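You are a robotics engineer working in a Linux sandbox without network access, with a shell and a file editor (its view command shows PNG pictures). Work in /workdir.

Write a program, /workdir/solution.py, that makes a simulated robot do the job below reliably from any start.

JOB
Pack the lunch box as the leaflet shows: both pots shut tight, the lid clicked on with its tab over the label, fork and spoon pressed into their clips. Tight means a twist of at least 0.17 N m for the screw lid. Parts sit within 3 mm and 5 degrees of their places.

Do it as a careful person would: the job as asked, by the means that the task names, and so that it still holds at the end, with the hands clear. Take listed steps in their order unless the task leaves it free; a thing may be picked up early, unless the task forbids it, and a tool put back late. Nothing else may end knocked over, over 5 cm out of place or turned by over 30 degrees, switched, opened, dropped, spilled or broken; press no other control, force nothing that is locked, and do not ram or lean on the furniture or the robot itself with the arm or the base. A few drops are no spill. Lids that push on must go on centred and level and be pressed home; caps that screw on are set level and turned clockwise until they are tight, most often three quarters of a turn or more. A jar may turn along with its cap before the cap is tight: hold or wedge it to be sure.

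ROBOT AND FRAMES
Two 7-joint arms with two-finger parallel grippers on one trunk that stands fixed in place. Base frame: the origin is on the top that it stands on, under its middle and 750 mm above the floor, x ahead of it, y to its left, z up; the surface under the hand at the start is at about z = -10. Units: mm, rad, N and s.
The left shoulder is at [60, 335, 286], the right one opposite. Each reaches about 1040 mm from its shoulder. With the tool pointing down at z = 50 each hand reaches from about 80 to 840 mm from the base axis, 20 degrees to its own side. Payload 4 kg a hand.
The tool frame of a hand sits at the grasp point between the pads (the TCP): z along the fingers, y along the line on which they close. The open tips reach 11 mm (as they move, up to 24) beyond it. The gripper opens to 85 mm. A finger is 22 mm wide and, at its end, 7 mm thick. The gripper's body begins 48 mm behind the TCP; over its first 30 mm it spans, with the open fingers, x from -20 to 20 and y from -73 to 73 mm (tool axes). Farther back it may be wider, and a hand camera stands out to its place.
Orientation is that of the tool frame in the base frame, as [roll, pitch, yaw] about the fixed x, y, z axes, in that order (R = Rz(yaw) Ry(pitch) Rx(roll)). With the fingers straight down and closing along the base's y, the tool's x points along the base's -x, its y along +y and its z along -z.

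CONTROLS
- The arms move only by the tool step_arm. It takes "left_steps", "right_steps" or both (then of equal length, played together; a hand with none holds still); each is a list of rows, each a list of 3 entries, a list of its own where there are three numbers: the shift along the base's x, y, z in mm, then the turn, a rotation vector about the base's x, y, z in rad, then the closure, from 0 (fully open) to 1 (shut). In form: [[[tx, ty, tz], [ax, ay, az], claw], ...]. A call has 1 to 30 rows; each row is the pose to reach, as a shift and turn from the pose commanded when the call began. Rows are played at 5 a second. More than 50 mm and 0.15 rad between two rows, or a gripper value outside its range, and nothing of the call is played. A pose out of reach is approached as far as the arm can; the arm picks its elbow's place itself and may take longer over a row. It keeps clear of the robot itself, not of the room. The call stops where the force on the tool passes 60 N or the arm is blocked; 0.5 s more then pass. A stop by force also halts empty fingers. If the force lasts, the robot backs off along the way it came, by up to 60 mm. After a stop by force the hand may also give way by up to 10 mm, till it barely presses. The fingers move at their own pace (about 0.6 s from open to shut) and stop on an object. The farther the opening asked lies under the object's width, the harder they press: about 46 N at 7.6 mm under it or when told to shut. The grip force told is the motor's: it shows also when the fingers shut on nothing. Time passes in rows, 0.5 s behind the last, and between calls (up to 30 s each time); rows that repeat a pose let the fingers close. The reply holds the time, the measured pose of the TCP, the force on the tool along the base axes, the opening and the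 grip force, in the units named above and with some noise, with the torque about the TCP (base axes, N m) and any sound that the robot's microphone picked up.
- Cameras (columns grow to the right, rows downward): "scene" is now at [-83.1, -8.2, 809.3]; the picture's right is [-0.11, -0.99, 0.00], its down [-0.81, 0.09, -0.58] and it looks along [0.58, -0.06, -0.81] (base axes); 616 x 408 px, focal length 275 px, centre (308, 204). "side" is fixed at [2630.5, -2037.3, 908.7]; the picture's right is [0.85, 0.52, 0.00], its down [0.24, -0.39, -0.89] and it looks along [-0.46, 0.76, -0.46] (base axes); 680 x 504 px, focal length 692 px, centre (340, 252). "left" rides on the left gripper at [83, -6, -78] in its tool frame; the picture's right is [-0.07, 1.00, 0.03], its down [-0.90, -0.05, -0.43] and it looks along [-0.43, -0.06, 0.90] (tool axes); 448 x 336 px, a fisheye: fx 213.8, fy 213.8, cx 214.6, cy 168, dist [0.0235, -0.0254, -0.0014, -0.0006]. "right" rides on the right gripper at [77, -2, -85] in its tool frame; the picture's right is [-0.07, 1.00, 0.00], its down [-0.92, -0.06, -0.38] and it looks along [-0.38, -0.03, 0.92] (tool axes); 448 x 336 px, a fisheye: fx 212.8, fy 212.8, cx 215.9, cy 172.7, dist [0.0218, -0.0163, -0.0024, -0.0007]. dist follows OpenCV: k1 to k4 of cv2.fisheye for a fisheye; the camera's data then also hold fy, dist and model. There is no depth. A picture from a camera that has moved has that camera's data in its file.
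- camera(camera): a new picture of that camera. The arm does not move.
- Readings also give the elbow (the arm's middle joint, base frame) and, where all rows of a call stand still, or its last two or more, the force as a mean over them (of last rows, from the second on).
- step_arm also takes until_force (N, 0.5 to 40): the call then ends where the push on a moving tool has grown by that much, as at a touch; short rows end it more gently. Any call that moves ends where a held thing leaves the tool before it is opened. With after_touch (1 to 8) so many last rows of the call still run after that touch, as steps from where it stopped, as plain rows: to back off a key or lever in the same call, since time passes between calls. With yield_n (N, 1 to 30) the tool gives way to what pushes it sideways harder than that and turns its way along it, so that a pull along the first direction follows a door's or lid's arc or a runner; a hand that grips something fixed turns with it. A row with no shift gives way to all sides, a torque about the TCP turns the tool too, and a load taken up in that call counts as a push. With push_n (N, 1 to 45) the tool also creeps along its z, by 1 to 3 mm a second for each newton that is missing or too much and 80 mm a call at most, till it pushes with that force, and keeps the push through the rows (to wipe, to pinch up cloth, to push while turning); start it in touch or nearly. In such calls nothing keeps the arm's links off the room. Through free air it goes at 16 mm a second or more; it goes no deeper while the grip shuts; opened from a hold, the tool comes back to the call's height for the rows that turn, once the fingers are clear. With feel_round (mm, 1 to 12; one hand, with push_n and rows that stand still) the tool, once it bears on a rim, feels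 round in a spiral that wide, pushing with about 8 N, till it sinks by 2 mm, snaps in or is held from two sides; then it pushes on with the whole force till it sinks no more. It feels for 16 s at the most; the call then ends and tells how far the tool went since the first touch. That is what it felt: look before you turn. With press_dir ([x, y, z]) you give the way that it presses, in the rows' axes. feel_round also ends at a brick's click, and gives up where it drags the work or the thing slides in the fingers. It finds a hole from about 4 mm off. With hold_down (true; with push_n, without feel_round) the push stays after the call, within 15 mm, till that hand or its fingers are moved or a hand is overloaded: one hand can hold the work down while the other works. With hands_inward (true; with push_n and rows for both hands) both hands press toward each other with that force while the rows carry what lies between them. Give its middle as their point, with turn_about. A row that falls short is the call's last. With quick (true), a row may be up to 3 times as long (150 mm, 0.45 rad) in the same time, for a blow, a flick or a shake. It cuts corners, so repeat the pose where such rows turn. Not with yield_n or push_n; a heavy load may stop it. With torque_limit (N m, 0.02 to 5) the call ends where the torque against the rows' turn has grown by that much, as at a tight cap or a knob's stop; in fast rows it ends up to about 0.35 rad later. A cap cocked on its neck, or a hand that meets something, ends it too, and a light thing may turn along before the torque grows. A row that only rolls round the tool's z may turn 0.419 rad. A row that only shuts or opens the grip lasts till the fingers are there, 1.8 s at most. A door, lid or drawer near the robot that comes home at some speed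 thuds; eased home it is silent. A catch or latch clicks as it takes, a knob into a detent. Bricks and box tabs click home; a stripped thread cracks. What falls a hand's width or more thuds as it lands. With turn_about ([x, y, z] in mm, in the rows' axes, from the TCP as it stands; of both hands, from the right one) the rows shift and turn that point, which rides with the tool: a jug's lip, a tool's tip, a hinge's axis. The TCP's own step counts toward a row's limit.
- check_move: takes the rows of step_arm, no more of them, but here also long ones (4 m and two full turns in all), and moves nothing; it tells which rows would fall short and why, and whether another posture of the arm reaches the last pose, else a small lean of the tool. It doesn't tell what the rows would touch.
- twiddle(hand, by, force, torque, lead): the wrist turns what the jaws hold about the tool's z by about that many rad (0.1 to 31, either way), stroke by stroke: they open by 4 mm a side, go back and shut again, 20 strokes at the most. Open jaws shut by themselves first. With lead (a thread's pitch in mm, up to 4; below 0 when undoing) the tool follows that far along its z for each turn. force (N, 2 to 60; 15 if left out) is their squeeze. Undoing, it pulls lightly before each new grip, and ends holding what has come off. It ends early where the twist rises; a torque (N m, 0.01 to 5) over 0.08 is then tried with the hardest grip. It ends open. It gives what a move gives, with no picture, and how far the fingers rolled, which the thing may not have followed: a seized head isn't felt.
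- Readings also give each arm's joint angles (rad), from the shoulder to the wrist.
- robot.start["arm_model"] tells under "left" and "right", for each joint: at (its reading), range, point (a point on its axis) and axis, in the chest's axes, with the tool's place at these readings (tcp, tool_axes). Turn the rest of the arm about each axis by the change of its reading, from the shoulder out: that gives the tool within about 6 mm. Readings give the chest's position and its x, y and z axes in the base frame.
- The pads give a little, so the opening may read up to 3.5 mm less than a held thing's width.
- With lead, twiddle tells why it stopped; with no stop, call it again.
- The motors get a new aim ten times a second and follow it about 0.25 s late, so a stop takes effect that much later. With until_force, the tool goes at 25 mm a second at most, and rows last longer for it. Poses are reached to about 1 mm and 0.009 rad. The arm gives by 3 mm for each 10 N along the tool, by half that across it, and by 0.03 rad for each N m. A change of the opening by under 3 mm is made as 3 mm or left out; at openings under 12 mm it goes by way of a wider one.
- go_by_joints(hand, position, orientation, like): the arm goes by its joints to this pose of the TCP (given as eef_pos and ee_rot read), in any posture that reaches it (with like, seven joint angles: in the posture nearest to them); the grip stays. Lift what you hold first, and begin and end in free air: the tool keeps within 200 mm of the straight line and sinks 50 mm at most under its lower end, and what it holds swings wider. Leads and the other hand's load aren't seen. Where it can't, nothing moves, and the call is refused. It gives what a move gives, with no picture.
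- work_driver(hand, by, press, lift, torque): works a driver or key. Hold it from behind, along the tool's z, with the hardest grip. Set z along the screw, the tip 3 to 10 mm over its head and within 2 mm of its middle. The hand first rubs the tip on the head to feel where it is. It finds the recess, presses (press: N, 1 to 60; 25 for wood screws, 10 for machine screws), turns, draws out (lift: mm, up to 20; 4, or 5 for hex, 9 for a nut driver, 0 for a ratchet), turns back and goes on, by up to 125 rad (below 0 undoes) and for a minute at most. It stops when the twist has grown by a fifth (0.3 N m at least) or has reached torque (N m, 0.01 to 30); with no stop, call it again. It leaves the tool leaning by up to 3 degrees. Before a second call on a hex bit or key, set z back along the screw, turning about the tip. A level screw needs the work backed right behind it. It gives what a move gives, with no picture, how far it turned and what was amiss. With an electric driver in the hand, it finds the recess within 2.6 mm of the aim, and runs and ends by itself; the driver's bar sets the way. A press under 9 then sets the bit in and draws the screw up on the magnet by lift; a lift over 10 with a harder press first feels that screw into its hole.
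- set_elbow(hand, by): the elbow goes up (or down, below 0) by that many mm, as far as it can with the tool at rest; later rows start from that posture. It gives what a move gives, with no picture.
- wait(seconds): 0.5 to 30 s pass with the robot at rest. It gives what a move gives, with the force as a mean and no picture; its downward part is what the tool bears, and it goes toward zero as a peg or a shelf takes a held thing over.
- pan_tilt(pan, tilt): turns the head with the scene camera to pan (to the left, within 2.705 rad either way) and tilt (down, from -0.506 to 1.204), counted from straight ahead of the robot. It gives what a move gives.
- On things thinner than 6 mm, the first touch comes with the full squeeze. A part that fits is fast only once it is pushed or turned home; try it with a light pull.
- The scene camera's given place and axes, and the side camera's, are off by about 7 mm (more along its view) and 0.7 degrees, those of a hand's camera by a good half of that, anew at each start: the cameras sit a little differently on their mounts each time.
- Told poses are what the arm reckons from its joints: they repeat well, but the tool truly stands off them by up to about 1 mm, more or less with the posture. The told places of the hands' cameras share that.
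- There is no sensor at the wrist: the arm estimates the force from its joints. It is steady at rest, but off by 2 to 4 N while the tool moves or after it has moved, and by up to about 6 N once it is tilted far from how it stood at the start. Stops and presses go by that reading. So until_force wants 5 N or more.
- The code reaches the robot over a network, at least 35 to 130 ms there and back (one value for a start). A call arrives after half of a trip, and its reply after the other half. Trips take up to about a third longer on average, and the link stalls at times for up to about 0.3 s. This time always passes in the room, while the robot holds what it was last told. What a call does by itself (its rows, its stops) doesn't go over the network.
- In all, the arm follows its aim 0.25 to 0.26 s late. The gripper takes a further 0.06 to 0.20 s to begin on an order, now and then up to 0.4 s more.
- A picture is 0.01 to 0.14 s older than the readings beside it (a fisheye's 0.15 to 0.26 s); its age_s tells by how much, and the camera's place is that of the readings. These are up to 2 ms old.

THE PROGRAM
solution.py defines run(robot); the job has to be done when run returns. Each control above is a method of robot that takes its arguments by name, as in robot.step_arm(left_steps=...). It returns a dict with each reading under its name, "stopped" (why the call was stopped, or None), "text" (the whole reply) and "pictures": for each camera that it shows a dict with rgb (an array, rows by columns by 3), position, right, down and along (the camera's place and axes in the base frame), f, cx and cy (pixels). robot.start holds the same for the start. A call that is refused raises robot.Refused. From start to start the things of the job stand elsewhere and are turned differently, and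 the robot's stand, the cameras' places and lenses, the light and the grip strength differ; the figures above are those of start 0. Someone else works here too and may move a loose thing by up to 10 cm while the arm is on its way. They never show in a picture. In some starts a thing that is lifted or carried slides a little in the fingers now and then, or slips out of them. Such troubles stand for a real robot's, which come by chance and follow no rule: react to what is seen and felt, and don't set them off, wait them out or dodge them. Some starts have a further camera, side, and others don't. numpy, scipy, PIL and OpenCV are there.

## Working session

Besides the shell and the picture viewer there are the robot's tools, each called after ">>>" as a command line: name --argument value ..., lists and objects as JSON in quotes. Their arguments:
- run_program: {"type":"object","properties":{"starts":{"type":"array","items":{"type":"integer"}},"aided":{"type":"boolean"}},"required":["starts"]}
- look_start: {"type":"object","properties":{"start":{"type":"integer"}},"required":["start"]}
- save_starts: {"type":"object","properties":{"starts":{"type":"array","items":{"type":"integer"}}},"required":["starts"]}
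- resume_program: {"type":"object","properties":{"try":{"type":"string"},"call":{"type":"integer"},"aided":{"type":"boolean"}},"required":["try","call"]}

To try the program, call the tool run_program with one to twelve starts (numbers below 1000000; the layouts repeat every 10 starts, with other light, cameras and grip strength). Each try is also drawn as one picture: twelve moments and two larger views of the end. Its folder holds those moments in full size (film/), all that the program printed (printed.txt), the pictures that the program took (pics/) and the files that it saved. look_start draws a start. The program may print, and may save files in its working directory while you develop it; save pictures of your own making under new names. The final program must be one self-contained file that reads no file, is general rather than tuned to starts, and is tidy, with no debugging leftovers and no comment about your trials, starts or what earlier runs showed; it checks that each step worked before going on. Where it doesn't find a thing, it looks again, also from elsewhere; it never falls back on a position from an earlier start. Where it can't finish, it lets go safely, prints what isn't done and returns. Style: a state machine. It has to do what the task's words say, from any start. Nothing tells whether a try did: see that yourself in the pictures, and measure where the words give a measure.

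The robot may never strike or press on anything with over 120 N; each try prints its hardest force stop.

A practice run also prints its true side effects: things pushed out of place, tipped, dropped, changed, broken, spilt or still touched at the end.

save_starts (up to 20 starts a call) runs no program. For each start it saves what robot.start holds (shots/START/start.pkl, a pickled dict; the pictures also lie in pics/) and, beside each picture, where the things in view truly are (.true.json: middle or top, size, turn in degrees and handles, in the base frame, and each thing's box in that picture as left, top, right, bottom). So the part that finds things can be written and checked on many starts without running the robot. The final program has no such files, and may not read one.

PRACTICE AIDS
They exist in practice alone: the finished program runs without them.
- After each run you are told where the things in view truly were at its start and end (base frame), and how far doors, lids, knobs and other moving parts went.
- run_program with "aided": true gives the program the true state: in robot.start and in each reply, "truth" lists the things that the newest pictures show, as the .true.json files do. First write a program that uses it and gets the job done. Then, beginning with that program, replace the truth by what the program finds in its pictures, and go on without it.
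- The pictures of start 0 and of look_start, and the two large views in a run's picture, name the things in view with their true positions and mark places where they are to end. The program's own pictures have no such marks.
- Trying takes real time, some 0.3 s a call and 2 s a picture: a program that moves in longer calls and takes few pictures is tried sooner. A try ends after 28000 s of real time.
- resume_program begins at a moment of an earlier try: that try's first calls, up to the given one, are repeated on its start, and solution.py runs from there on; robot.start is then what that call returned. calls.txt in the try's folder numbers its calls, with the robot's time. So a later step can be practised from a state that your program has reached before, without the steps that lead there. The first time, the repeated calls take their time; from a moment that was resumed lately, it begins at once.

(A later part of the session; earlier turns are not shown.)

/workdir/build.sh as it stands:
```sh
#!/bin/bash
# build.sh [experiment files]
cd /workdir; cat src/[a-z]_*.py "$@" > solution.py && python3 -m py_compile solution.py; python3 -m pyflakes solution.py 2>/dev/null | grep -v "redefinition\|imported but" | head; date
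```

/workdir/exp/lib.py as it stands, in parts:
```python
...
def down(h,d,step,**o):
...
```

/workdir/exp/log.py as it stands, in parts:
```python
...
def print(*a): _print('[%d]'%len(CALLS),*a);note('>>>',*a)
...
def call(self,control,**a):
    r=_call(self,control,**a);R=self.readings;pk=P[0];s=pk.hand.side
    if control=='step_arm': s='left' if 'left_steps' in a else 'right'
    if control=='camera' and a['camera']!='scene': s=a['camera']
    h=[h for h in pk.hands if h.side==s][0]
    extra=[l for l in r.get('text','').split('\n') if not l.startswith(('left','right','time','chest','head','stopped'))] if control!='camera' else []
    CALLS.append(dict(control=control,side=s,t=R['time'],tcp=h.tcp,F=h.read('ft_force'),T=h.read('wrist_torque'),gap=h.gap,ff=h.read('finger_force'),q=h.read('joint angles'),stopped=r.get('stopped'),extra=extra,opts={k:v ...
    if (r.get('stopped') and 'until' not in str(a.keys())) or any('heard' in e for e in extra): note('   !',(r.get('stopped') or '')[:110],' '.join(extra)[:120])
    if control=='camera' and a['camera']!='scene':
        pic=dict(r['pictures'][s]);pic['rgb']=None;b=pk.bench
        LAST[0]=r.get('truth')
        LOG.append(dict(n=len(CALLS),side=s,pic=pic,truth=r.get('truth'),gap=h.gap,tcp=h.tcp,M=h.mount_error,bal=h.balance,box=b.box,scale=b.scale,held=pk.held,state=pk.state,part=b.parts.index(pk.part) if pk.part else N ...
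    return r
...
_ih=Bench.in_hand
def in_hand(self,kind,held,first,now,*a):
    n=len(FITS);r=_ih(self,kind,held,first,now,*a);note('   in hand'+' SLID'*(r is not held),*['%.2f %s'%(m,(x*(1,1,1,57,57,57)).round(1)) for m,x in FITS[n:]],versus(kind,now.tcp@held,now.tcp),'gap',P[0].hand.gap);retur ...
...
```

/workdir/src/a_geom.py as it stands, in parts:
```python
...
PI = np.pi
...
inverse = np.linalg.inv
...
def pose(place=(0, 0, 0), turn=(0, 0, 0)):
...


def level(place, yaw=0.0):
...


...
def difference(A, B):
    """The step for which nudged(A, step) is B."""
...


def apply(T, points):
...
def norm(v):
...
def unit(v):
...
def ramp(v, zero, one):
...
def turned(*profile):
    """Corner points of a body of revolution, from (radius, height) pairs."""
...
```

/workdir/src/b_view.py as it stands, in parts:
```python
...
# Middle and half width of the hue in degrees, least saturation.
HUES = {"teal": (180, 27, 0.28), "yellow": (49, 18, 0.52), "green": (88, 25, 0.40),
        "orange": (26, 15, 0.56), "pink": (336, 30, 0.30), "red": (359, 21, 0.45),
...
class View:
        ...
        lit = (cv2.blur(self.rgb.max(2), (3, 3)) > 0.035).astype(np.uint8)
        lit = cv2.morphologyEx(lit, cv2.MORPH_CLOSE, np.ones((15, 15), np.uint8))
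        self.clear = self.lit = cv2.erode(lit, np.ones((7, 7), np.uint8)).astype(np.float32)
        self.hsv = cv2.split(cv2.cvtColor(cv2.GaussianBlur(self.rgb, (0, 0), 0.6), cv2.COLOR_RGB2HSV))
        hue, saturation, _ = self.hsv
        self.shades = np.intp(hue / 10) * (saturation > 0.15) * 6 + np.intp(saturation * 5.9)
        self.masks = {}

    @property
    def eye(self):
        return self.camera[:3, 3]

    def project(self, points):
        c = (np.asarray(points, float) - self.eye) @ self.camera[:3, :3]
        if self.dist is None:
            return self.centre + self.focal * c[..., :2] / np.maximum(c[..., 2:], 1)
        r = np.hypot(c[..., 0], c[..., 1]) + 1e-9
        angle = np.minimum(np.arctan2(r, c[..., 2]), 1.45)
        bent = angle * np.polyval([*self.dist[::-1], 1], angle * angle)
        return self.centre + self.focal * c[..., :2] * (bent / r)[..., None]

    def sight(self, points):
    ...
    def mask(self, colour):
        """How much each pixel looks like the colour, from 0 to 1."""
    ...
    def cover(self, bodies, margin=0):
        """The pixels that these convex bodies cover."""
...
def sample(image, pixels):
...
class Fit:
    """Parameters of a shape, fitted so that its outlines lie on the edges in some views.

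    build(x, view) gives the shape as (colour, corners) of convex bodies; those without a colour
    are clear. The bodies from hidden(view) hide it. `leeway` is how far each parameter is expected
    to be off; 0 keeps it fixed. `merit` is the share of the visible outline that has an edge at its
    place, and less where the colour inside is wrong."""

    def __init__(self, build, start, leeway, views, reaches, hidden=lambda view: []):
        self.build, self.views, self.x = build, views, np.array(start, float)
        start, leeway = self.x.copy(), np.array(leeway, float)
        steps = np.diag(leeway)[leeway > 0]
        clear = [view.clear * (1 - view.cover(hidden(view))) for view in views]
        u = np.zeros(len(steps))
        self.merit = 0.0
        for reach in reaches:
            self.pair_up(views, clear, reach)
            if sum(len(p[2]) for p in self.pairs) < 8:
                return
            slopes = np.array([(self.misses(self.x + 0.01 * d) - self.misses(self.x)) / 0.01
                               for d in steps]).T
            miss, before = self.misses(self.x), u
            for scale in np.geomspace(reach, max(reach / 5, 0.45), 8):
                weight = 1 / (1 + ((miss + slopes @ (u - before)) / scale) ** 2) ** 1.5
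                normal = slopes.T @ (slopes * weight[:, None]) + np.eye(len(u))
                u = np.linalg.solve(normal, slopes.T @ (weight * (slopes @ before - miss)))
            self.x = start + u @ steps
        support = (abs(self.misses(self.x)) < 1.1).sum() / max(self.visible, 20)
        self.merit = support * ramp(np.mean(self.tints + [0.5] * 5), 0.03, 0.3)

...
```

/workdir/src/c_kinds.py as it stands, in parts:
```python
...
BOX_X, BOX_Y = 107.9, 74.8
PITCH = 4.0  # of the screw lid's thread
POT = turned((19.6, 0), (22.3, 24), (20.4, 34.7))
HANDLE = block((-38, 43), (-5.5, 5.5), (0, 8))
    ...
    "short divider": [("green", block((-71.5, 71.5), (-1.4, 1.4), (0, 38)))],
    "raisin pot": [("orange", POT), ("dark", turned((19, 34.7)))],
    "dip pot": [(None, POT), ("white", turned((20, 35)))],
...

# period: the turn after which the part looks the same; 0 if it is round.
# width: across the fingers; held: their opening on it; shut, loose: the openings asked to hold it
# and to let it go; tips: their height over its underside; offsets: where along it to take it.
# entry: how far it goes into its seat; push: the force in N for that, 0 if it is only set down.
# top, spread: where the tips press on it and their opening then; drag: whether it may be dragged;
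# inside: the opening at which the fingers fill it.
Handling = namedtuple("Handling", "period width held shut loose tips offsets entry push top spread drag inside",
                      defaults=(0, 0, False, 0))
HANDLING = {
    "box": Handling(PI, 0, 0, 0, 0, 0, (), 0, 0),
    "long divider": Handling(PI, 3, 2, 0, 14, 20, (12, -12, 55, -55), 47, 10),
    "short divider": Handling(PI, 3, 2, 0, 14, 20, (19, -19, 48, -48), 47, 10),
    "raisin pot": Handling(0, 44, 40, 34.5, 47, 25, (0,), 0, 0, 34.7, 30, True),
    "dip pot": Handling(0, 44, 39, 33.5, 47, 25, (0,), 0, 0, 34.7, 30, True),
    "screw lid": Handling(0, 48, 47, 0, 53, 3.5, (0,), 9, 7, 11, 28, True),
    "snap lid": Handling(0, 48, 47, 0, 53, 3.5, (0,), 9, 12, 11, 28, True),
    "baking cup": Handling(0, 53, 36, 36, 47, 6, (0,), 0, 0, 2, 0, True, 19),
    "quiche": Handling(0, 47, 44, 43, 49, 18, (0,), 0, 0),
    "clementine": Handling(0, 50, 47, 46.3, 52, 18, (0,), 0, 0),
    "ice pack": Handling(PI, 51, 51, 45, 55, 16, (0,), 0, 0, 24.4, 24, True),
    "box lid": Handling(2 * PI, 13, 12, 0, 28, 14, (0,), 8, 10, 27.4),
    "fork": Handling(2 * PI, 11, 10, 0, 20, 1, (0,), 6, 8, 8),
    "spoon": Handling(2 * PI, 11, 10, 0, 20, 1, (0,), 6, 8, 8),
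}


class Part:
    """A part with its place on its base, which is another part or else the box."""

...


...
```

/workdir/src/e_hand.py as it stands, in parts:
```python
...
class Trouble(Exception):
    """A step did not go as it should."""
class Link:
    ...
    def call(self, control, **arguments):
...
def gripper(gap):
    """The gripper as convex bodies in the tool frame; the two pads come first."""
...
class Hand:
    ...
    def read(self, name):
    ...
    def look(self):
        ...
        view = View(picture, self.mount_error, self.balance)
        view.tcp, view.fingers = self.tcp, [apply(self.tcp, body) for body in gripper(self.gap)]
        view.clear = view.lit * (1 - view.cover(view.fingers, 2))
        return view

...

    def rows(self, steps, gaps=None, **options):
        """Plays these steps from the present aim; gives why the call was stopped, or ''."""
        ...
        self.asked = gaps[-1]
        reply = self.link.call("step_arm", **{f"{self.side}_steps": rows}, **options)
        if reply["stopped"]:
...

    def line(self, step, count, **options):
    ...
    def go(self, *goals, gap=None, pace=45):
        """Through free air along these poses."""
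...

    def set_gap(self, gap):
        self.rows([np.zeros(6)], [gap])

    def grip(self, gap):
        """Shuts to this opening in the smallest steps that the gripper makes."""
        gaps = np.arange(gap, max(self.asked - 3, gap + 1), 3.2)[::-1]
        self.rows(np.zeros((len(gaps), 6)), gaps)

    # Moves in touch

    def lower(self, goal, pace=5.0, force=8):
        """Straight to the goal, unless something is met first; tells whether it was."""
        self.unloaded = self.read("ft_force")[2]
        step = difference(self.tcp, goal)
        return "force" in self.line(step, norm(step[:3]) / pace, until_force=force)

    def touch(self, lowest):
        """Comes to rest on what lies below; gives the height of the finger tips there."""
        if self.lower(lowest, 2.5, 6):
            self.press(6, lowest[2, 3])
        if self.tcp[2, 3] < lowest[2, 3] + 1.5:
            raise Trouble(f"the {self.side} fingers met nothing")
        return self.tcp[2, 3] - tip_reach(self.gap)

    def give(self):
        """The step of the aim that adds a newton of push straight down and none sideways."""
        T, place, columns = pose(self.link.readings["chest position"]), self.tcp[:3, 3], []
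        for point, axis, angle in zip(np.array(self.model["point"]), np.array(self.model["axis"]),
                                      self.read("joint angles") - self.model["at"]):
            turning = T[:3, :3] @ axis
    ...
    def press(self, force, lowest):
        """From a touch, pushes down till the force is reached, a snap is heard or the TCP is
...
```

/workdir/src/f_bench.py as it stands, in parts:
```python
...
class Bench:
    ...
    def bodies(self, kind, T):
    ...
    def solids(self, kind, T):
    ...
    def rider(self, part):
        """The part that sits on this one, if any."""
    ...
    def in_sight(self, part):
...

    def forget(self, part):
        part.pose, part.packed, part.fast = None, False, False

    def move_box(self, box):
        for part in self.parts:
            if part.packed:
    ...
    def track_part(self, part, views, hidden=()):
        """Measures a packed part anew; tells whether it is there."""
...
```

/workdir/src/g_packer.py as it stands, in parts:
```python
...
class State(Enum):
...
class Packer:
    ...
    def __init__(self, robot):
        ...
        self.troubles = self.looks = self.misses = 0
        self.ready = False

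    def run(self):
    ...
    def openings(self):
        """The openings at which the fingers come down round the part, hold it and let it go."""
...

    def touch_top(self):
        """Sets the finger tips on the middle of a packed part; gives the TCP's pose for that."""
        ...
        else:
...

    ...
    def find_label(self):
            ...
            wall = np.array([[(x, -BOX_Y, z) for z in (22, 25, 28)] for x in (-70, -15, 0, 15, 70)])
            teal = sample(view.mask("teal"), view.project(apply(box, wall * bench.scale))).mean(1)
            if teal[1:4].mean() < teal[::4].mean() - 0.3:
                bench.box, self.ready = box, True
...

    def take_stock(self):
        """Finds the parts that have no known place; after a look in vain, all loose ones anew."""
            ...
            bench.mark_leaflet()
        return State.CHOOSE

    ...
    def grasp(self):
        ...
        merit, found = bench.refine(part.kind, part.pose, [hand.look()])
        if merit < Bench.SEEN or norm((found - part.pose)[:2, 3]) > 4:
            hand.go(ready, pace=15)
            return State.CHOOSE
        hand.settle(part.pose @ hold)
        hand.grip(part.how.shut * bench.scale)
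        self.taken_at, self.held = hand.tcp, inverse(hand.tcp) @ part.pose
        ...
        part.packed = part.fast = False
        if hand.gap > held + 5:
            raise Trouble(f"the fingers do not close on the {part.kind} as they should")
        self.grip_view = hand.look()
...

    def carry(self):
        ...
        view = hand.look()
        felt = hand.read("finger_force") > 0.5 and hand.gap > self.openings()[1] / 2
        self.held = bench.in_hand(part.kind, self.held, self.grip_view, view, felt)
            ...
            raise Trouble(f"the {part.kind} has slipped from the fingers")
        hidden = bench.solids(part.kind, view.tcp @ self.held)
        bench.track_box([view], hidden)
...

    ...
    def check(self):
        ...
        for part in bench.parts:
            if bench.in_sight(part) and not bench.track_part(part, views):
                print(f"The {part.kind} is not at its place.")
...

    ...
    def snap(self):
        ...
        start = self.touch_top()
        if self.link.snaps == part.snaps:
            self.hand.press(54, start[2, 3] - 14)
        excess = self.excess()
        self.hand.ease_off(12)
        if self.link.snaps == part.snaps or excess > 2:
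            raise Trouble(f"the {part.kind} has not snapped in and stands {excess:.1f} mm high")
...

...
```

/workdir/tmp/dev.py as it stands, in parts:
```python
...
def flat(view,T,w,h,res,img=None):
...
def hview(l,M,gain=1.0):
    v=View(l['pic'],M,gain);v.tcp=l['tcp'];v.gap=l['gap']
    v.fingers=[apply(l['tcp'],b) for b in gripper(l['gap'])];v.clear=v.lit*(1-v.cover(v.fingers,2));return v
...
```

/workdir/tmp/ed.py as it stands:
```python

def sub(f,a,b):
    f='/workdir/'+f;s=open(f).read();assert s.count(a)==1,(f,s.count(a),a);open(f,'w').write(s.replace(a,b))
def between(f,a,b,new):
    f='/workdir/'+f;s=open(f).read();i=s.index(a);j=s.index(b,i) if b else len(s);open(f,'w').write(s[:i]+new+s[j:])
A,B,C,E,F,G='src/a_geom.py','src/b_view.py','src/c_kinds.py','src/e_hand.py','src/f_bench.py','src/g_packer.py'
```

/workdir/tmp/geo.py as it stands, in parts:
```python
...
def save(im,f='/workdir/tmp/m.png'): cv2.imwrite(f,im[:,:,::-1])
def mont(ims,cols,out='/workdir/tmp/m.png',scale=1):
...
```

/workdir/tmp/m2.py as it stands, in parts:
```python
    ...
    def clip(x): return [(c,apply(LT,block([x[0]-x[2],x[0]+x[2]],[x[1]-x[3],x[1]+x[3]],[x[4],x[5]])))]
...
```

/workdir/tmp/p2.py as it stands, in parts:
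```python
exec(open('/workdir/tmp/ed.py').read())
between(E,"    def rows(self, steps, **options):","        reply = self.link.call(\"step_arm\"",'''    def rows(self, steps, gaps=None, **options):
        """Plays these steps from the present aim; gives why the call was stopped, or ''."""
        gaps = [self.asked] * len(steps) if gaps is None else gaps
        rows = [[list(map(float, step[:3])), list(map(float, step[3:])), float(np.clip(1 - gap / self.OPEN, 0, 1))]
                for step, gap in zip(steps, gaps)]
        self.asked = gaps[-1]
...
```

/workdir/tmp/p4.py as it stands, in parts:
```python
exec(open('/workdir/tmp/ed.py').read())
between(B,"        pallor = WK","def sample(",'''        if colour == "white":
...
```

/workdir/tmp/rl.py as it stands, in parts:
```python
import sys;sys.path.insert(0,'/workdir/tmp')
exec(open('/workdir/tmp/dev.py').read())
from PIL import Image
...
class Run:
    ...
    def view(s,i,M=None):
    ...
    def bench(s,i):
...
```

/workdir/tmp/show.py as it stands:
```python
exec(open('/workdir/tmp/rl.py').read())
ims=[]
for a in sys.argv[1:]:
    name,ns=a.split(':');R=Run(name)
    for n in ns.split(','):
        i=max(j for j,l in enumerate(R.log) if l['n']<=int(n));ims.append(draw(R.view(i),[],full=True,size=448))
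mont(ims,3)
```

View /workdir/tmp/m.png

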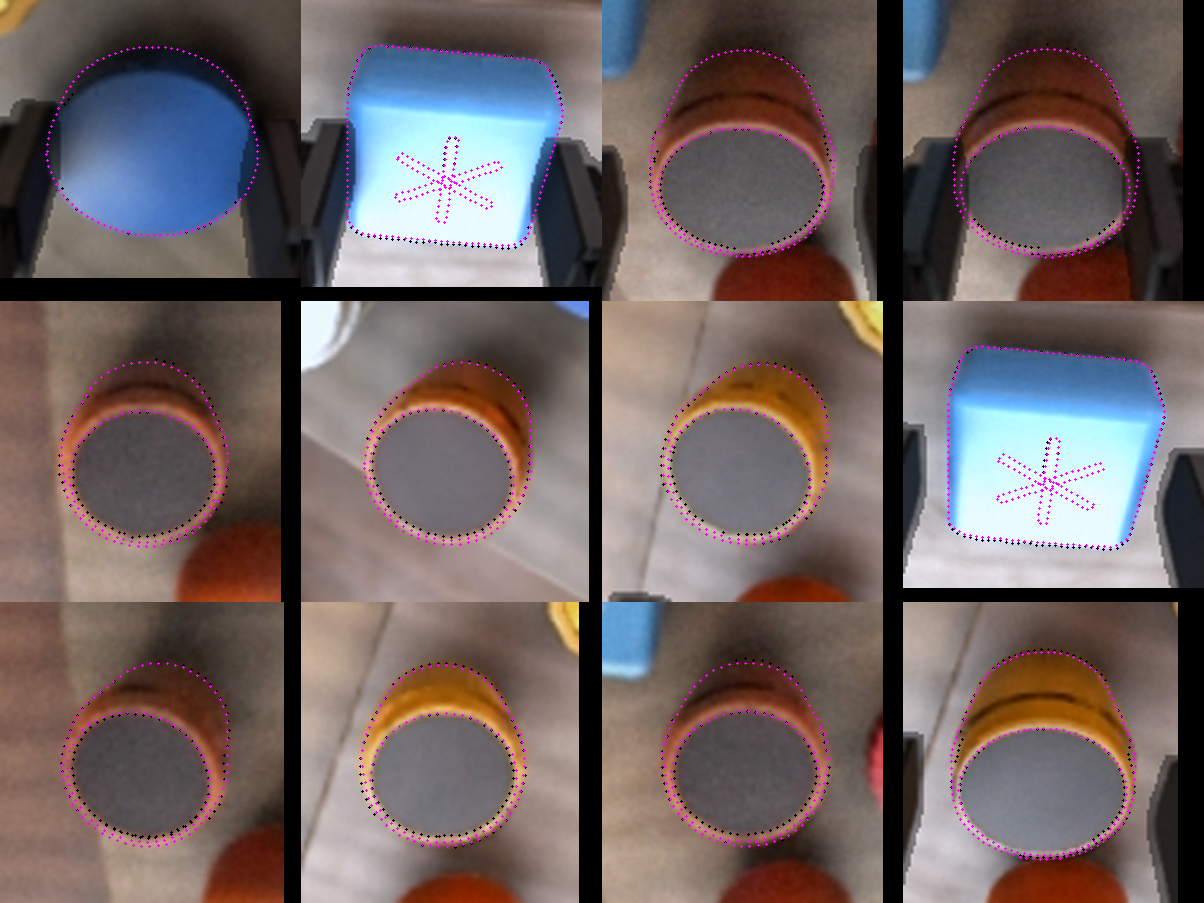

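```bash
cd /workdir && cat > tmp/p5.py <<'EOF'
exec(open('/workdir/tmp/ed.py').read())
sub(C,'POT = turned((19.6, 0), (22.3, 24), (20.4, 34.7))','POT = turned((19.3, 0), (22.1, 24), (20.2, 35))')
sub(C,'("dark", turned((19, 34.7)))','("dark", turned((18.5, 35)))')
between(C,"# period: the turn","class Part:",'''# period: the turn after which the part looks the same; 0 if it is round.
# width: across the fingers; held: their opening on it; shut: the first and the last opening to ask
# for a hold; loose: the one to let it go; tips: their height over its underside; offsets: where
# along it to take it.
# entry: how far it goes into its seat; push: the force in N for that, 0 if it is only set down.
# top, spread: where the tips press on it and their opening then; drag: whether it may be dragged;
# inside: the opening at which the fingers fill it.
Handling = namedtuple("Handling", "period width held shut loose tips offsets entry push top spread drag inside",
                      defaults=(0, 0, False, 0))
HANDLING = {
    "box": Handling(PI, 0, 0, (), 0, 0, (), 0, 0),
    "long divider": Handling(PI, 3, 2, (0, 0), 14, 20, (12, -12, 55, -55), 47, 10),
    "short divider": Handling(PI, 3, 2, (0, 0), 14, 20, (19, -19, 48, -48), 47, 10),
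    "raisin pot": Handling(0, 44, 44, (43, 40), 48.5, 18, (0,), 0, 0, 34.7, 30, True),
    "dip pot": Handling(0, 44, 44, (43.3, 40), 48.5, 18, (0,), 0, 0, 34.7, 30, True),
    "screw lid": Handling(0, 48, 47, (41, 41), 53, 3.5, (0,), 9, 7, 11, 28, True),
    "snap lid": Handling(0, 48, 47, (41, 41), 53, 3.5, (0,), 9, 12, 11, 28, True),
    "baking cup": Handling(0, 53, 37, (37, 37), 47, 6, (0,), 0, 0, 2, 0, True, 19),
    "quiche": Handling(0, 47, 44, (44, 42.5), 49, 18, (0,), 0, 0),
    "clementine": Handling(0, 50, 48, (47.3, 45), 52, 16, (0,), 0, 0),
    "ice pack": Handling(PI, 51, 51, (47.5, 47.5), 55, 16, (0,), 0, 0, 24.4, 24, True),
    "box lid": Handling(2 * PI, 13, 12, (0, 0), 28, 14, (0,), 8, 10, 27.4),
    "fork": Handling(2 * PI, 11, 10, (0, 0), 20, 1, (0,), 6, 8, 8),
    "spoon": Handling(2 * PI, 11, 10, (0, 0), 20, 1, (0,), 6, 8, 8),
}


''')
between(E,"    def rows(self, steps, gaps=None, **options):","        reply = self.link.call(\"step_arm\"",'''    def rows(self, steps, **options):
        """Plays these steps from the present aim; gives why the call was stopped, or ''."""
        claw = float(np.clip(1 - self.asked / self.OPEN, 0, 1))
        rows = [[list(map(float, s[:3])), list(map(float, s[3:])), claw] for s in steps]
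''')
between(E,"    def set_gap(self, gap):","    def touch(",'''    def set_gap(self, gap):
        self.asked = gap
        self.rows(np.zeros((3, 6)))

    def grip(self, first, last):
        """Shuts to the first opening, and then anew a little further each time till it feels a hold."""
        for gap in np.arange(first, last - 0.1, -0.7):
            if gap < first:
                self.set_gap(first + 4)
            self.set_gap(gap)
            if self.squeeze > 1.2:
                break

    # Moves in touch

    def lower(self, goal, pace=5.0, force=8):
        """Straight to the goal, unless it is stopped twice at one place; tells whether it was."""
        self.unloaded = self.read("ft_force")[2]
        for _ in range(4):
            before = self.tcp
            step = difference(before, goal)
            if "force" not in self.line(step, norm(step[:3]) / pace, until_force=force):
                return False
            if norm((self.tcp - before)[:3, 3]) < 2:
                break
            pace = min(pace, 2)
        return True

''')
sub(E,'''    @property
    def push(self):''','''    @property
    def squeeze(self):
        return float(self.read("finger_force"))

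    @property
    def push(self):''')
between(F,"    def in_hand(","    def take_stock",'''    def shows(self, kind, held, view):
        """How much of what is seen between the fingers has the colour of the part."""
        colour, corners = self.bodies(kind, view.tcp @ held)[kind in ("box lid", "dip pot")]
        area = view.cover([corners], -1) * view.cover([np.vstack(view.fingers[:2])]) * view.clear > 0.5
        return view.mask(colour)[area].sum() / (area.sum() + 1)

    def in_hand(self, kind, held, first, now):
        """The pose of a part in the tool frame, from how it has slid between two views."""
        def fit(view):
            return Fit(lambda x, view: self.bodies(kind, view.tcp @ pose(x[:3], x[3:]) @ held),
                       np.zeros(6), (3, 1, 3, 0, 0.05, 0.01), [view], (12, 6, 3, 2, 2))

        before, after = fit(first), fit(now)
        across = np.r_[np.cross(unit(held[:3, 3] - apply(inverse(now.tcp), now.eye)), (0, 1, 0)), 0, 0, 0]
        slide = min(abs(across @ after.x), abs(across @ (after.x - before.x)))
        if after.merit < 0.65 or slide < (1.5 if before.merit > 0.65 else 4):
            return held
        return pose(after.x[:3], after.x[3:]) @ held

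''')
sub(F,'''    def forget(self, part):
        part.pose, part.packed, part.fast = None, False, False
''','''    def forget(self, part):
        while self.rider(part):
            self.forget(self.rider(part))
        part.pose, part.packed, part.fast = None, False, False
''')
sub(G,"hand.grip(part.how.shut * bench.scale)","hand.grip(*np.multiply(part.how.shut, bench.scale))")
sub(G,'''        if merit < Bench.SEEN or norm((found - part.pose)[:2, 3]) > 4:
            hand.go(ready, pace=15)
            return State.CHOOSE
''','''        self.doubt = norm((found - part.pose)[:2, 3]) > 4 if merit > Bench.SEEN else not self.doubt
        if self.doubt:
            hand.go(ready, pace=15)
            return State.CHOOSE
''')
sub(G,"        self.ready = False\n","        self.ready = self.doubt = False\n")
sub(G,"        if hand.gap > held + 5:\n","        if not held / 2 < hand.gap < held + 5:\n")
between(G,'''        felt = hand.read("finger_force")''','''        hidden = bench.solids(part.kind, view.tcp''','''        if self.has_lost(view):
            self.held = None
            bench.forget(part)
            raise Trouble(f"the {part.kind} has slipped from the fingers")
        self.held, self.grip_view = bench.in_hand(part.kind, self.held, self.grip_view, view), view
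''')
sub(G,'''    def touch_top(self):''','''    def has_lost(self, view):
        """Whether the part is neither felt nor seen between the fingers any more."""
        before, now = (self.bench.shows(self.part.kind, self.held, v) for v in (self.grip_view, view))
        return self.hand.gap < self.openings()[1] / 2 or (self.hand.squeeze < 0.8 and now < 0.5 * before)

    def touch_top(self):''')
between(G,'''            if bench.in_sight(part) and not bench.track_part''','''        return State.CHOOSE''','''            if not bench.in_sight(part) or ("divider" in part.kind and part is not self.part):
                continue
            if not bench.track_part(part, views) and not bench.rider(part):
                print(f"The {part.kind} is not at its place.")
                bench.forget(part)
''')
sub(G,'''        if self.link.snaps == part.snaps:
            self.hand.press(54, start[2, 3] - 14)
''','''        self.hand.press(54 if self.link.snaps == part.snaps else 30, start[2, 3] - 14)
        self.hand.press(20, start[2, 3] - 14)
''')
EOF
python tmp/p5.py; cat > tmp/v8.py <<'EOF'
exec(open('/workdir/tmp/rl.py').read())
for name in sys.argv[1:]:
    R=Run(name);L=R.log;s=name+': '
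    for i,l in enumerate(L):
        if l['state']=='carry' and L[i-1]['state']=='grasp':
            b=R.bench(i);k=b.parts[l['part']].kind
            s+='%s %d/%d '%(k[:3],100*b.shows(k,l['held'],R.view(i-1)),100*b.shows(k,l['held'],R.view(i)))
    print(s)
EOF
python tmp/v8.py 016_start{3,6} 017_start2 019_start{0,2,4,8,9}; grep -h "excess" runs/019_start{0,2,9,4,7,8}/trace.txt | awk '{printf "%s/%s ", $4, $6}'
```

```text
016_start3: lon 0/0 sho 0/0 sho 0/0 rai 3/6 dip 97/85 scr 99/68 sna 98/98 bak 79/81 bak 79/79 qui 81/27 qui 57/83 qui 83/24 qui 82/64 ice 95/76 
016_start6: lon 0/0 sho 0/0 sho 0/0 rai 3/6 dip 96/71 scr 99/98 sna 96/99 bak 84/83 bak 68/78 qui 27/42 qui 31/71 qui 60/15 qui 78/82 
017_start2: lon 0/0 
019_start0: lon 0/0 sho 0/0 sho 0/0 rai 6/6 dip 11/59 scr 99/82 sna 96/98 bak 82/80 bak 57/73 qui 51/48 qui 49/53 qui 72/45 ice 94/91 cle 62/79 box 61/76 for 99/86 spo 91/88 
019_start2: lon 0/0 sho 43/0 sho 0/0 rai 6/3 dip 62/69 scr 95/57 sna 99/92 bak 87/89 bak 67/71 qui 10/1 qui 34/12 qui 59/14 ice 97/97 cle 62/79 box 62/80 for 99/89 spo 95/98 
019_start4: lon 0/0 sho 0/0 sho 0/0 rai 7/4 dip 56/71 scr 95/93 sna 89/98 bak 76/78 bak 75/70 qui 35/75 qui 82/2 
019_start8: lon 0/0 sho 0/0 sho 0/0 rai 1/5 dip 42/62 scr 99/98 sna 94/58 bak 80/0 bak 95/91 bak 78/75 qui 16/66 qui 17/56 
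019_start9: lon 0/0 sho 0/0 sho 0/0 rai 4/8 dip 97/84 scr 99/68 sna 99/95 bak 83/81 bak 87/85 qui 10/32 qui 14/35 ice 88/99 cle 57/95 box 63/75 for 99/97 spo 89/92 
5.52/13.1 2.96/14.2 2.76/12.7 0.76/15.3 1.02/12.3 0.86/16.9 0.49/33.1 1.24/34.8 0.24/16.1 -0.16/34.4 7.56/13.7 5.26/11.0 5.06/12.2 2.49/11.9 2.66/12.7 1.16/12.8 1.06/13.3 1.06/14.4 0.58/25.3 1.52/35.7 0.27/13.7 0.07/35.0 5.97/13.2 3.19/12.9 3.27/12.1 0.97/13.5 0.57/12.8 0.49/13.2 2.27/4.7 1.90/7.1 0.87/37.8 -0.13/13.1 -0.13/26.4 7.32/11.7 4.68/12.1 4.82/13.4 2.22/10.9 2.32/13.1 0.72/14.3 0.92/12.2 0.72/12.5 0.22/32.6 6.60/12.6 3.63/12.7 3.60/12.4 1.23/14.0 1.30/12.0 0.73/13.8 1.17/6.0 6.68/14.0 4.38/12.4 4.38/11.9 1.78/12.2 1.78/11.6 0.68/13.4 0.34/24.3 
```

```bash
cd /workdir && cat > tmp/p6.py <<'EOF'
exec(open('/workdir/tmp/ed.py').read())
between(F,"    def shows(","    def take_stock",'''    def in_hand(self, kind, held, first, now):
        """The pose of a part in the tool frame, from how it has slid between two views; None if it is gone."""
        def fit(view):
            return Fit(lambda x, view: self.bodies(kind, view.tcp @ pose(x[:3], x[3:]) @ held),
                       np.zeros(6), (3, 1, 3, 0, 0.05, 0.01), [view], (12, 6, 3, 2, 2))

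        before, after = fit(first), fit(now)
        if now.gap < first.gap - 2.2 or (now.squeeze < 0.8 and after.merit < 0.4 and after.tint < 0.5):
            return None
        across = np.r_[np.cross(unit(held[:3, 3] - apply(inverse(now.tcp), now.eye)), (0, 1, 0)), 0, 0, 0]
        slide = min(abs(across @ after.x), abs(across @ (after.x - before.x)))
        if after.merit < 0.65 or slide < (1.5 if before.merit > 0.65 else 4):
            return held
        return pose(after.x[:3], after.x[3:]) @ held

''')
between(G,"    def has_lost(","    def touch_top","")
between(G,"        if self.has_lost(view):","        hidden = bench.solids(part.kind, view.tcp",'''        self.held, self.grip_view = bench.in_hand(part.kind, self.held, self.grip_view, view), view
        if self.held is None:
            bench.forget(part)
            raise Trouble(f"the {part.kind} has slipped from the fingers")
''')
sub(E,'''        view.tcp, view.fingers = self.tcp, [apply(self.tcp, body) for body in gripper(self.gap)]
''','''        view.tcp, view.gap, view.squeeze = self.tcp, self.gap, self.squeeze
        view.fingers = [apply(self.tcp, body) for body in gripper(self.gap)]
''')
sub(B,"        self.merit = 0.0\n","        self.merit = self.tint = 0.0\n")
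sub(B,'''        self.merit = support * ramp(np.mean(self.tints + [0.5] * 5), 0.03, 0.3)''','''        self.tint = np.mean(self.tints + [0.5] * 5)
        self.merit = support * ramp(self.tint, 0.03, 0.3)''')
sub(B,'''`merit` is the share of the visible outline that has an edge at its
    place, and less where the colour inside is wrong."""''','''`tint` is the share of the inside that has the right colour; `merit`
    that of the visible outline that has an edge at its place, and less where the tint is low."""''')
sub('tmp/dev.py',"v.gap=l['gap']","v.gap=l['gap'];v.squeeze=l.get('ff',5)")
sub('exp/log.py',"gap=h.gap,tcp=h.tcp,M=","gap=h.gap,ff=h.squeeze,tcp=h.tcp,M=")
sub(G,"excess > 2:","excess > 2.4:")
sub(G,"        self.hand.press(20, start[2, 3] - 14)\n","")
EOF
python tmp/p6.py; cat > tmp/v8.py <<'EOF'
exec(open('/workdir/tmp/rl.py').read())
fs=[];_f=Fit.__init__
def f(s,*a,**k): _f(s,*a,**k);fs.append(s)
Fit.__init__=f
for name in sys.argv[1:]:
    R=Run(name);L=R.log;s=name+': '
    for i,l in enumerate(L):
        if l['state']=='carry' and L[i-1]['state']=='grasp':
            b=R.bench(i);k=b.parts[l['part']].kind;v=R.view(i);v.squeeze=R.calls[l['n']-2]['ff']
            r=b.in_hand(k,l['held'],R.view(i-1),v)
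            if k[:3] in('bak','qui') or r is not l['held']: s+='%s %d/%d%s '%(k[:3],100*fs[-1].merit,100*fs[-1].tint,' LOST' if r is None else '' if r is l['held'] else ' SLID')
    print(s)
EOF
python tmp/v8.py 016_start{3,6} 017_start2 019_start{0,2,4,8,9}; cat tmp/t20.py | head -40
```

```text
016_start3: dip 91/79 SLID bak 50/92 bak 48/93 qui 78/44 qui 79/87 qui 74/42 qui 93/73 ice 17/63 LOST 
016_start6: bak 50/92 bak 41/87 qui 87/51 qui 81/74 qui 39/24 LOST qui 60/81 
017_start2: lon 0/0 LOST 
019_start0: bak 49/90 bak 42/87 qui 85/62 qui 84/68 qui 92/59 
019_start2: bak 46/95 bak 39/83 qui 0/3 LOST qui 91/29 qui 95/32 
019_start4: bak 26/90 bak 35/82 qui 87/81 qui 0/2 LOST 
019_start8: bak 0/0 LOST bak 67/97 bak 36/89 qui 84/77 qui 88/70 
019_start9: bak 56/92 bak 65/95 qui 81/48 qui 90/50 
from shots import *
import collections
CAL=pickle.load(open('cal2.pkl','rb'))
print(len(skin(50)))
_c=Bench.candidates
def cand(self,kind,*a,**k):
    r=_c(self,kind,*a,**k);self.C[kind]=r;return r
Bench.candidates=cand
R=collections.defaultdict(list)
for r in RUNS:
    D=loadrun(r);b=Bench();b.box=D['box'];b.scale=D['scale'];V=[];b.C={}
    for s in('left','right'):
        LL=[l for l in D['log'] if l['side']==s];g=grey([hview(LL[k],CAL[r,s]) for k in range(4)]);V+=[hview(LL[k],CAL[r,s],g) for k in range(4)]
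    TT=[truepose(t,b.scale) for t in D['truth']]
    t0=time.time();b.take_stock(V);out=[]
    for p in b.parts:
        if p.pose is None: out.append(p.kind+' MISSING');continue
        P=min((P for k,P in TT if k==p.kind),key=lambda P:norm((P-p.pose)[:2,3]));d=norm((P-p.pose)[:2,3]);a=np.degrees(wrap(yaw_of(P)-yaw_of(p.pose),p.how.period or 1e-6))
        if d>3.5 or abs(a)>3: out.append('%s %.1f %.0f'%(p.kind,d,a))
    print(r,round(time.time()-t0,1),out)
    for kind,C in b.C.items():
        per=HANDLING[kind].period or 1e-6
        ok=lambda T,P:norm((P-T)[:2,3])<6 and abs(wrap(yaw_of(P)-yaw_of(T),per))<.2
        good=min(max([m for m,T in C if ok(T,P)]+[0]) for k,P in TT if k==kind)
        bad=max([m for m,T in C if not any(ok(T,P) for k,P in TT if k==kind)]+[0])
        R[kind].append('%2d/%2d'%(good*99,bad*99))
for k in R: print(f'{k:14s}','  '.join(R[k]))
```

```bash
cd /workdir/tmp && python t20.py 2>&1 | tail -n 24 | cut -c1-150; cd .. && ./build.sh exp/log.py && python -c "import solution"
```

```text
5674
005_start10 14.9 []
004_start11 14.9 []
004_start12 15.4 []
005_start3 16.0 []
005_start4 14.4 []
005_start15 15.7 []
005_start6 14.8 []
005_start7 17.0 []
005_start8 17.1 []
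005_start9 14.1 []
baking cup     173/ 0  157/ 0  164/ 0  169/ 0  171/ 0  175/ 0  164/ 0  165/ 0  164/ 0  166/ 0
box lid        146/ 0  149/ 0  146/ 0  153/ 0  150/ 0  151/ 0  145/ 0  152/ 0  152/ 0  150/ 0
clementine     161/90  148/78  160/67  159/82  167/89  171/95  145/76  151/71  145/79  144/69
dip pot        143/ 0  144/82  156/ 0  148/ 0  149/ 0  157/ 0  139/89  146/84  145/ 0  144/ 0
fork           163/118  181/133  177/127  172/119  174/120  172/125  167/118  174/124  175/119  167/122
ice pack       135/114  136/110  142/114  147/116  150/119  151/117  131/107  141/118  137/113  137/113
long divider   160/128  158/124  139/116  148/121  164/127  170/134  141/111  159/131  158/125  164/128
quiche         165/114  158/119  156/102  148/112  173/122  156/113  138/101  127/116  152/ 0  157/122
raisin pot     126/102  98/81  115/105  128/99  126/78  125/68  117/72  113/78  99/100  113/110
screw lid      176/120  163/ 0  167/117  175/ 0  176/93  174/118  166/120  179/103  177/103  165/97
short divider  165/121  164/120  164/126  169/121  166/126  169/130  147/117  156/120  156/120  164/126
snap lid       176/ 0  170/ 0  169/ 0  184/ 0  180/ 0  179/ 0  176/ 0  177/ 0  173/ 0  177/ 0
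spoon          171/98  181/102  177/106  175/107  174/102  175/101  170/100  176/99  169/94  169/100
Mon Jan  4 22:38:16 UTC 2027
```

>>> run_program --starts '[21]' --aided true

```text
start 21: the program ran to its end; ended at 573 s after 295 calls; force stops 0; side effects: none; picture: runs/021_start21/film.png
truly, at the start (base frame, mm): long divider middle [314.0, -135.0, 26.0], turned -54.0 degrees; short divider middle [583.0, -63.0, 26.0], turned -68.0 degrees; short divider middle [479.0, 80.0, 26.0], turned -54.0 degrees; dip pot middle [161.0, 144.0, 25.0], turned 31.0 degrees; raisin pot middle [184.0, 85.0, 25.0], turned 28.0 degrees; baking cup middle [370.0, 102.0, 18.0], turned 126.0 degrees; mini quiche middle [227.0, 186.0, 20.0], turned 112.0 degrees; baking cup middle [320.0, 171.0, 18.0], turned 126.0 degrees; mini quiche middle [270.0, 228.0, 20.0], turned 17.0 degrees; clementine middle [245.0, -6.0, 26.0], turned 142.0 degrees; ice pack middle [393.0, 197.0, 19.0], turned 163.0 degrees; snap lid middle [246.0, 125.0, 13.0], turned -72.0 degrees; screw lid middle [292.0, 52.0, 13.0], turned 145.0 degrees; lunch box lid middle [546.0, -304.0, 21.0], turned -69.0 degrees; lunch fork middle [640.0, -204.0, 18.0], turned 122.0 degrees; lunch spoon middle [687.0, -196.0, 18.0], turned 126.0 degrees
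truly, at the end (base frame, mm): long divider middle [314.0, -135.0, 26.0], turned -54.0 degrees; short divider middle [583.0, -63.0, 26.0], turned -68.0 degrees; short divider middle [479.0, 80.0, 26.0], turned -54.0 degrees; dip pot middle [161.0, 144.0, 25.0], turned 31.0 degrees; raisin pot middle [184.0, 85.0, 25.0], turned 28.0 degrees; baking cup middle [370.0, 102.0, 18.0], turned 126.0 degrees; mini quiche middle [227.0, 186.0, 20.0], turned 112.0 degrees; baking cup middle [320.0, 171.0, 18.0], turned 126.0 degrees; mini quiche middle [270.0, 228.0, 20.0], turned 17.0 degrees; clementine middle [245.0, -6.0, 26.0], turned 142.0 degrees; ice pack middle [393.0, 197.0, 19.0], turned 163.0 degrees; snap lid middle [246.0, 125.0, 13.0], turned -72.0 degrees; screw lid middle [292.0, 52.0, 13.0], turned 145.0 degrees; lunch box lid middle [547.0, -304.0, 21.0], turned -69.0 degrees; lunch fork middle [640.0, -204.0, 18.0], turned 122.0 degrees; lunch spoon middle [687.0, -196.0, 18.0], turned 126.0 degrees
[50] FIND_LABEL: the box's label is not in sight
[98] FIND_LABEL: the box's label is not in sight
[147] FIND_LABEL: the box's label is not in sight
[197] FIND_LABEL: the box's label is not in sight
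[246] FIND_LABEL: the box's label is not in sight
[294] FIND_LABEL: the box's label is not in sight
[295] Not done: long divider, short divider, short divider, raisin pot, dip pot, screw lid, snap lid, baking cup, baking cup, quiche, quiche, ice pack, clementine, box lid, fork, spoon
```

```bash
cd /workdir && head -n 7 runs/021_start21/trace.txt | cut -c1-260; python tmp/show.py 021_start21:7,11,13,15,43,50; python - <<'EOF'
from PIL import Image
import glob
a=Image.open('/workdir/tmp/m.png');b=Image.open(sorted(glob.glob('/workdir/runs/021_start21/pics/*scene.png'))[1])
c=Image.new('RGB',(a.width,a.height+b.height));c.paste(a,(0,0));c.paste(b,(0,a.height));c.save('/workdir/tmp/m.png')
EOF
```

```text
   4   16.2 find_box left 
  22   50.4    touch left 10.46
  43   87.8    touch right 10.16
  44   89.1 calibrate m 92 97 92 97 [432.17 -63.86   6.46] 1.0150602662121897 [(array([ 3.84, -5.57, -3.46,  0.51,  0.27,  0.45]), array([0.98, 1.02, 1.  ])), (array([-2.64, -5.02,  2.  , -0.46, -0.55,  0.4 ]), array([0.97, 0.96, 1.07]))]
  50   99.2 >>> FIND_LABEL: the box's label is not in sight
  50   99.2 recover right 
  54  110.4 find_box right 
```

View /workdir/tmp/m.png

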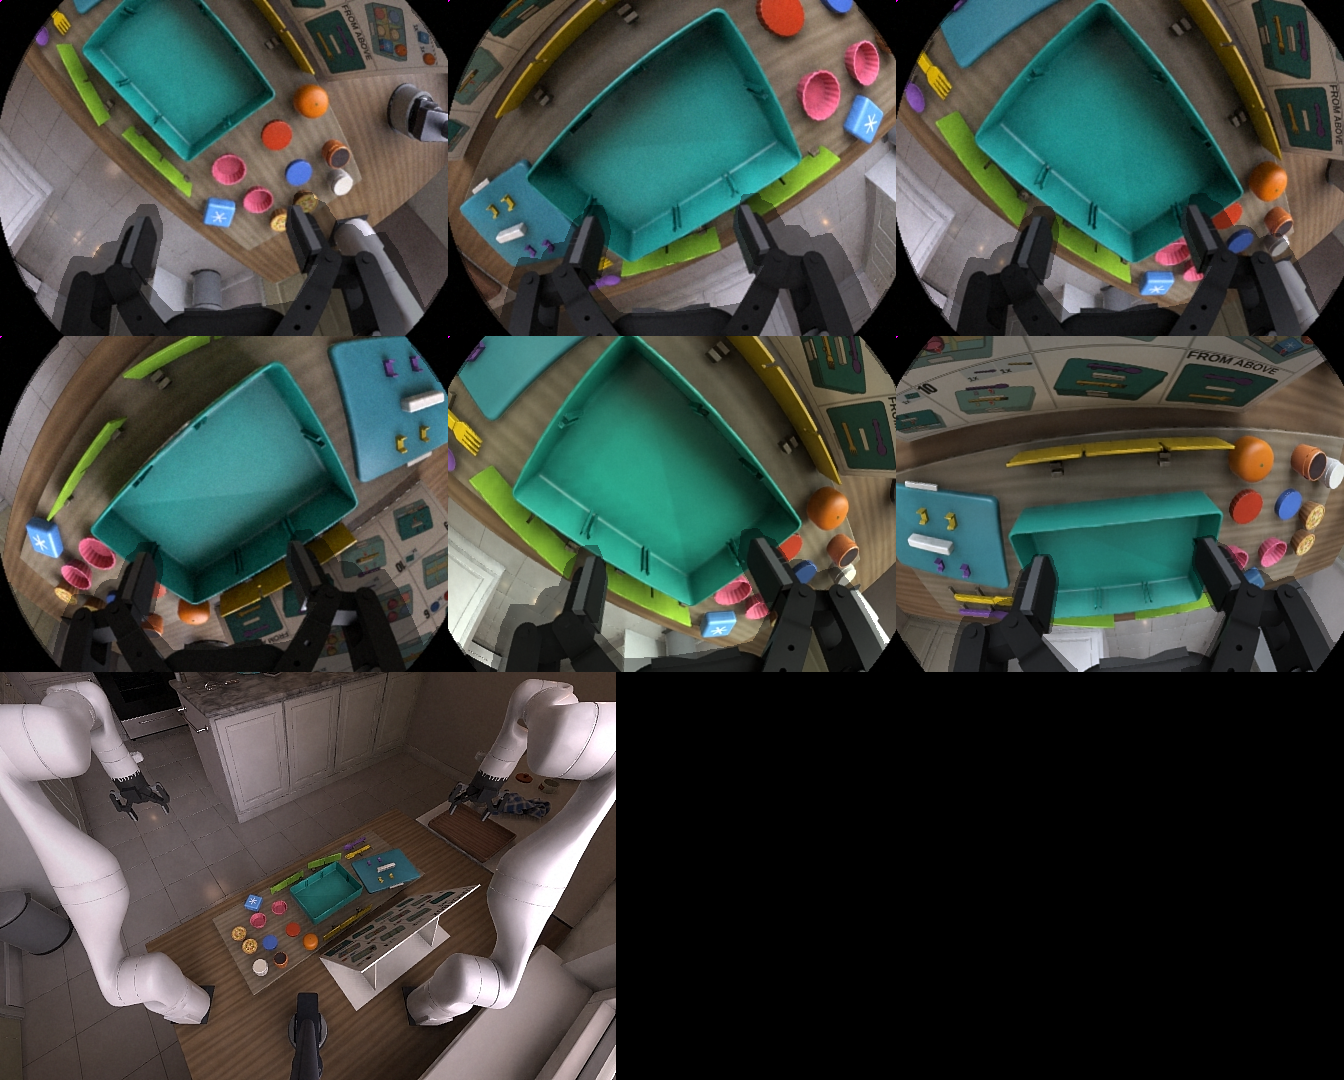

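```bash
cd /workdir && cat > tmp/v9.py <<'EOF'
exec(open('/workdir/tmp/rl.py').read())
ims=[]
for name in sys.argv[1:]:
    R=Run(name);I=[i for i,l in enumerate(R.log) if l['state']=='find_label'][:2]
    for i in I:
        b=R.bench(i);v=R.view(i);box=min((b.box,b.box@level((0,0,0),PI)),key=lambda B:B[:3,1]@(v.eye-B[:3,3]))
        wall = np.array([[(x, -BOX_Y, z) for z in (22, 25, 28)] for x in (-70, -15, 0, 15, 70)])
        px=v.project(apply(box, wall * b.scale));print(name,sample(v.mask("teal"),px).mean(1),sample(v.hsv[0],px).mean(1).round(),sample(v.hsv[1],px).mean(1),sample(v.hsv[2],px).mean(1))
        ims.append(flat(v,box@pose((0,-BOX_Y*b.scale,25),(PI/2,0,0)),240,70,.7))
mont(ims,4)
EOF
python tmp/v9.py 021_start21 019_start{0,1,2,4,5,7,8,9} 020_start3 016_start6
```

```text
021_start21 [0. 0. 0. 0. 0.] [143.  58.  56.  59. 136.] [0.71 0.26 0.25 0.28 0.64] [0.23 0.33 0.36 0.32 0.21]
021_start21 [1. 1. 1. 1. 1.] [174. 174. 175. 175. 175.] [0.69 0.7  0.69 0.7  0.7 ] [0.44 0.41 0.41 0.4  0.4 ]
019_start0 [1. 0. 0. 0. 1.] [186.  53.  52.  61. 181.] [0.69 0.08 0.09 0.09 0.64] [0.3  0.42 0.47 0.41 0.23]
019_start1 [1.   0.   0.   0.   0.99] [160.  57.  56.  61. 157.] [0.69 0.16 0.15 0.16 0.66] [0.24 0.37 0.37 0.33 0.2 ]
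019_start2 [1. 0. 0. 0. 1.] [174.  87.  86.  97. 170.] [0.66 0.1  0.08 0.07 0.66] [0.33 0.48 0.58 0.57 0.36]
019_start4 [0.99 0.   0.   0.   0.  ] [157.  61.  67.  70. 138.] [0.85 0.17 0.18 0.24 0.69] [0.22 0.38 0.39 0.32 0.22]
019_start5 [1. 0. 0. 0. 1.] [170.  55.  59.  67. 168.] [0.54 0.11 0.11 0.12 0.61] [0.27 0.52 0.55 0.54 0.34]
019_start7 [1. 0. 0. 0. 1.] [182.  67.  73.  76. 177.] [0.69 0.13 0.13 0.13 0.67] [0.33 0.55 0.58 0.57 0.28]
019_start8 [0.53 0.   0.   0.   0.13] [153.  65.  70.  63. 150.] [0.69 0.23 0.2  0.16 0.68] [0.18 0.21 0.25 0.3  0.23]
019_start9 [1.   0.   0.   0.   0.03] [160.  57.  65.  65. 149.] [0.66 0.2  0.21 0.23 0.64] [0.3  0.53 0.52 0.55 0.36]
020_start3 [1. 0. 0. 0. 1.] [170.  57.  60.  61. 167.] [0.7  0.24 0.21 0.22 0.68] [0.26 0.51 0.51 0.54 0.27]
016_start6 [0.98 0.   0.   0.   1.  ] [160.  57.  53.  50. 165.] [0.55 0.18 0.16 0.17 0.55] [0.2  0.39 0.45 0.49 0.28]
```

View /workdir/tmp/m.png

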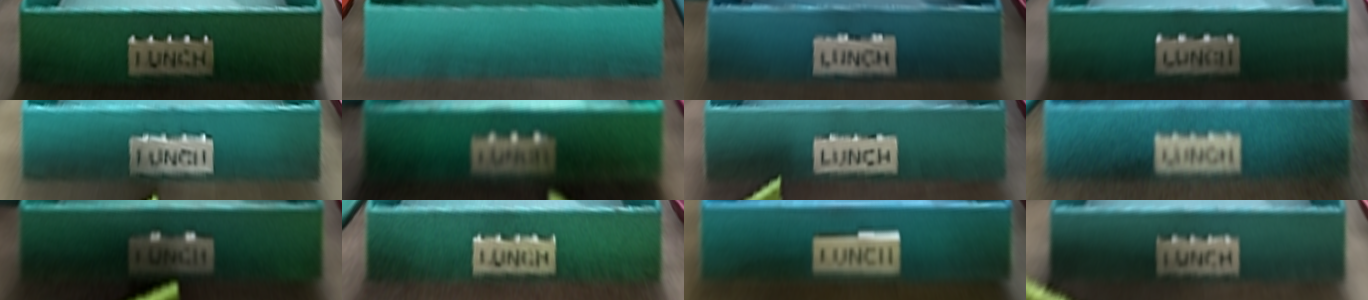

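```bash
cd /workdir && cat > tmp/p7.py <<'EOF'
exec(open('/workdir/tmp/ed.py').read())
sub(B,'"teal": (180, 27, 0.28)','"teal": (171, 36, 0.28)')
sub(G,'for z in (22, 25, 28)]','for z in (18, 22, 25)]')
sub(G,'''            teal = sample(view.mask("teal"), view.project(apply(box, wall * bench.scale))).mean(1)
            if teal[1:4].mean() < teal[::4].mean() - 0.3:''','''            saturation = sample(view.hsv[1], view.project(apply(box, wall * bench.scale))).mean(1)
            if saturation[1:4].mean() < 0.7 * saturation[::4].mean():''')
EOF
python tmp/p7.py;  ./build.sh exp/log.py && python -c "import solution"
```

```text
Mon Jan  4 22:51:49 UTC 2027
```

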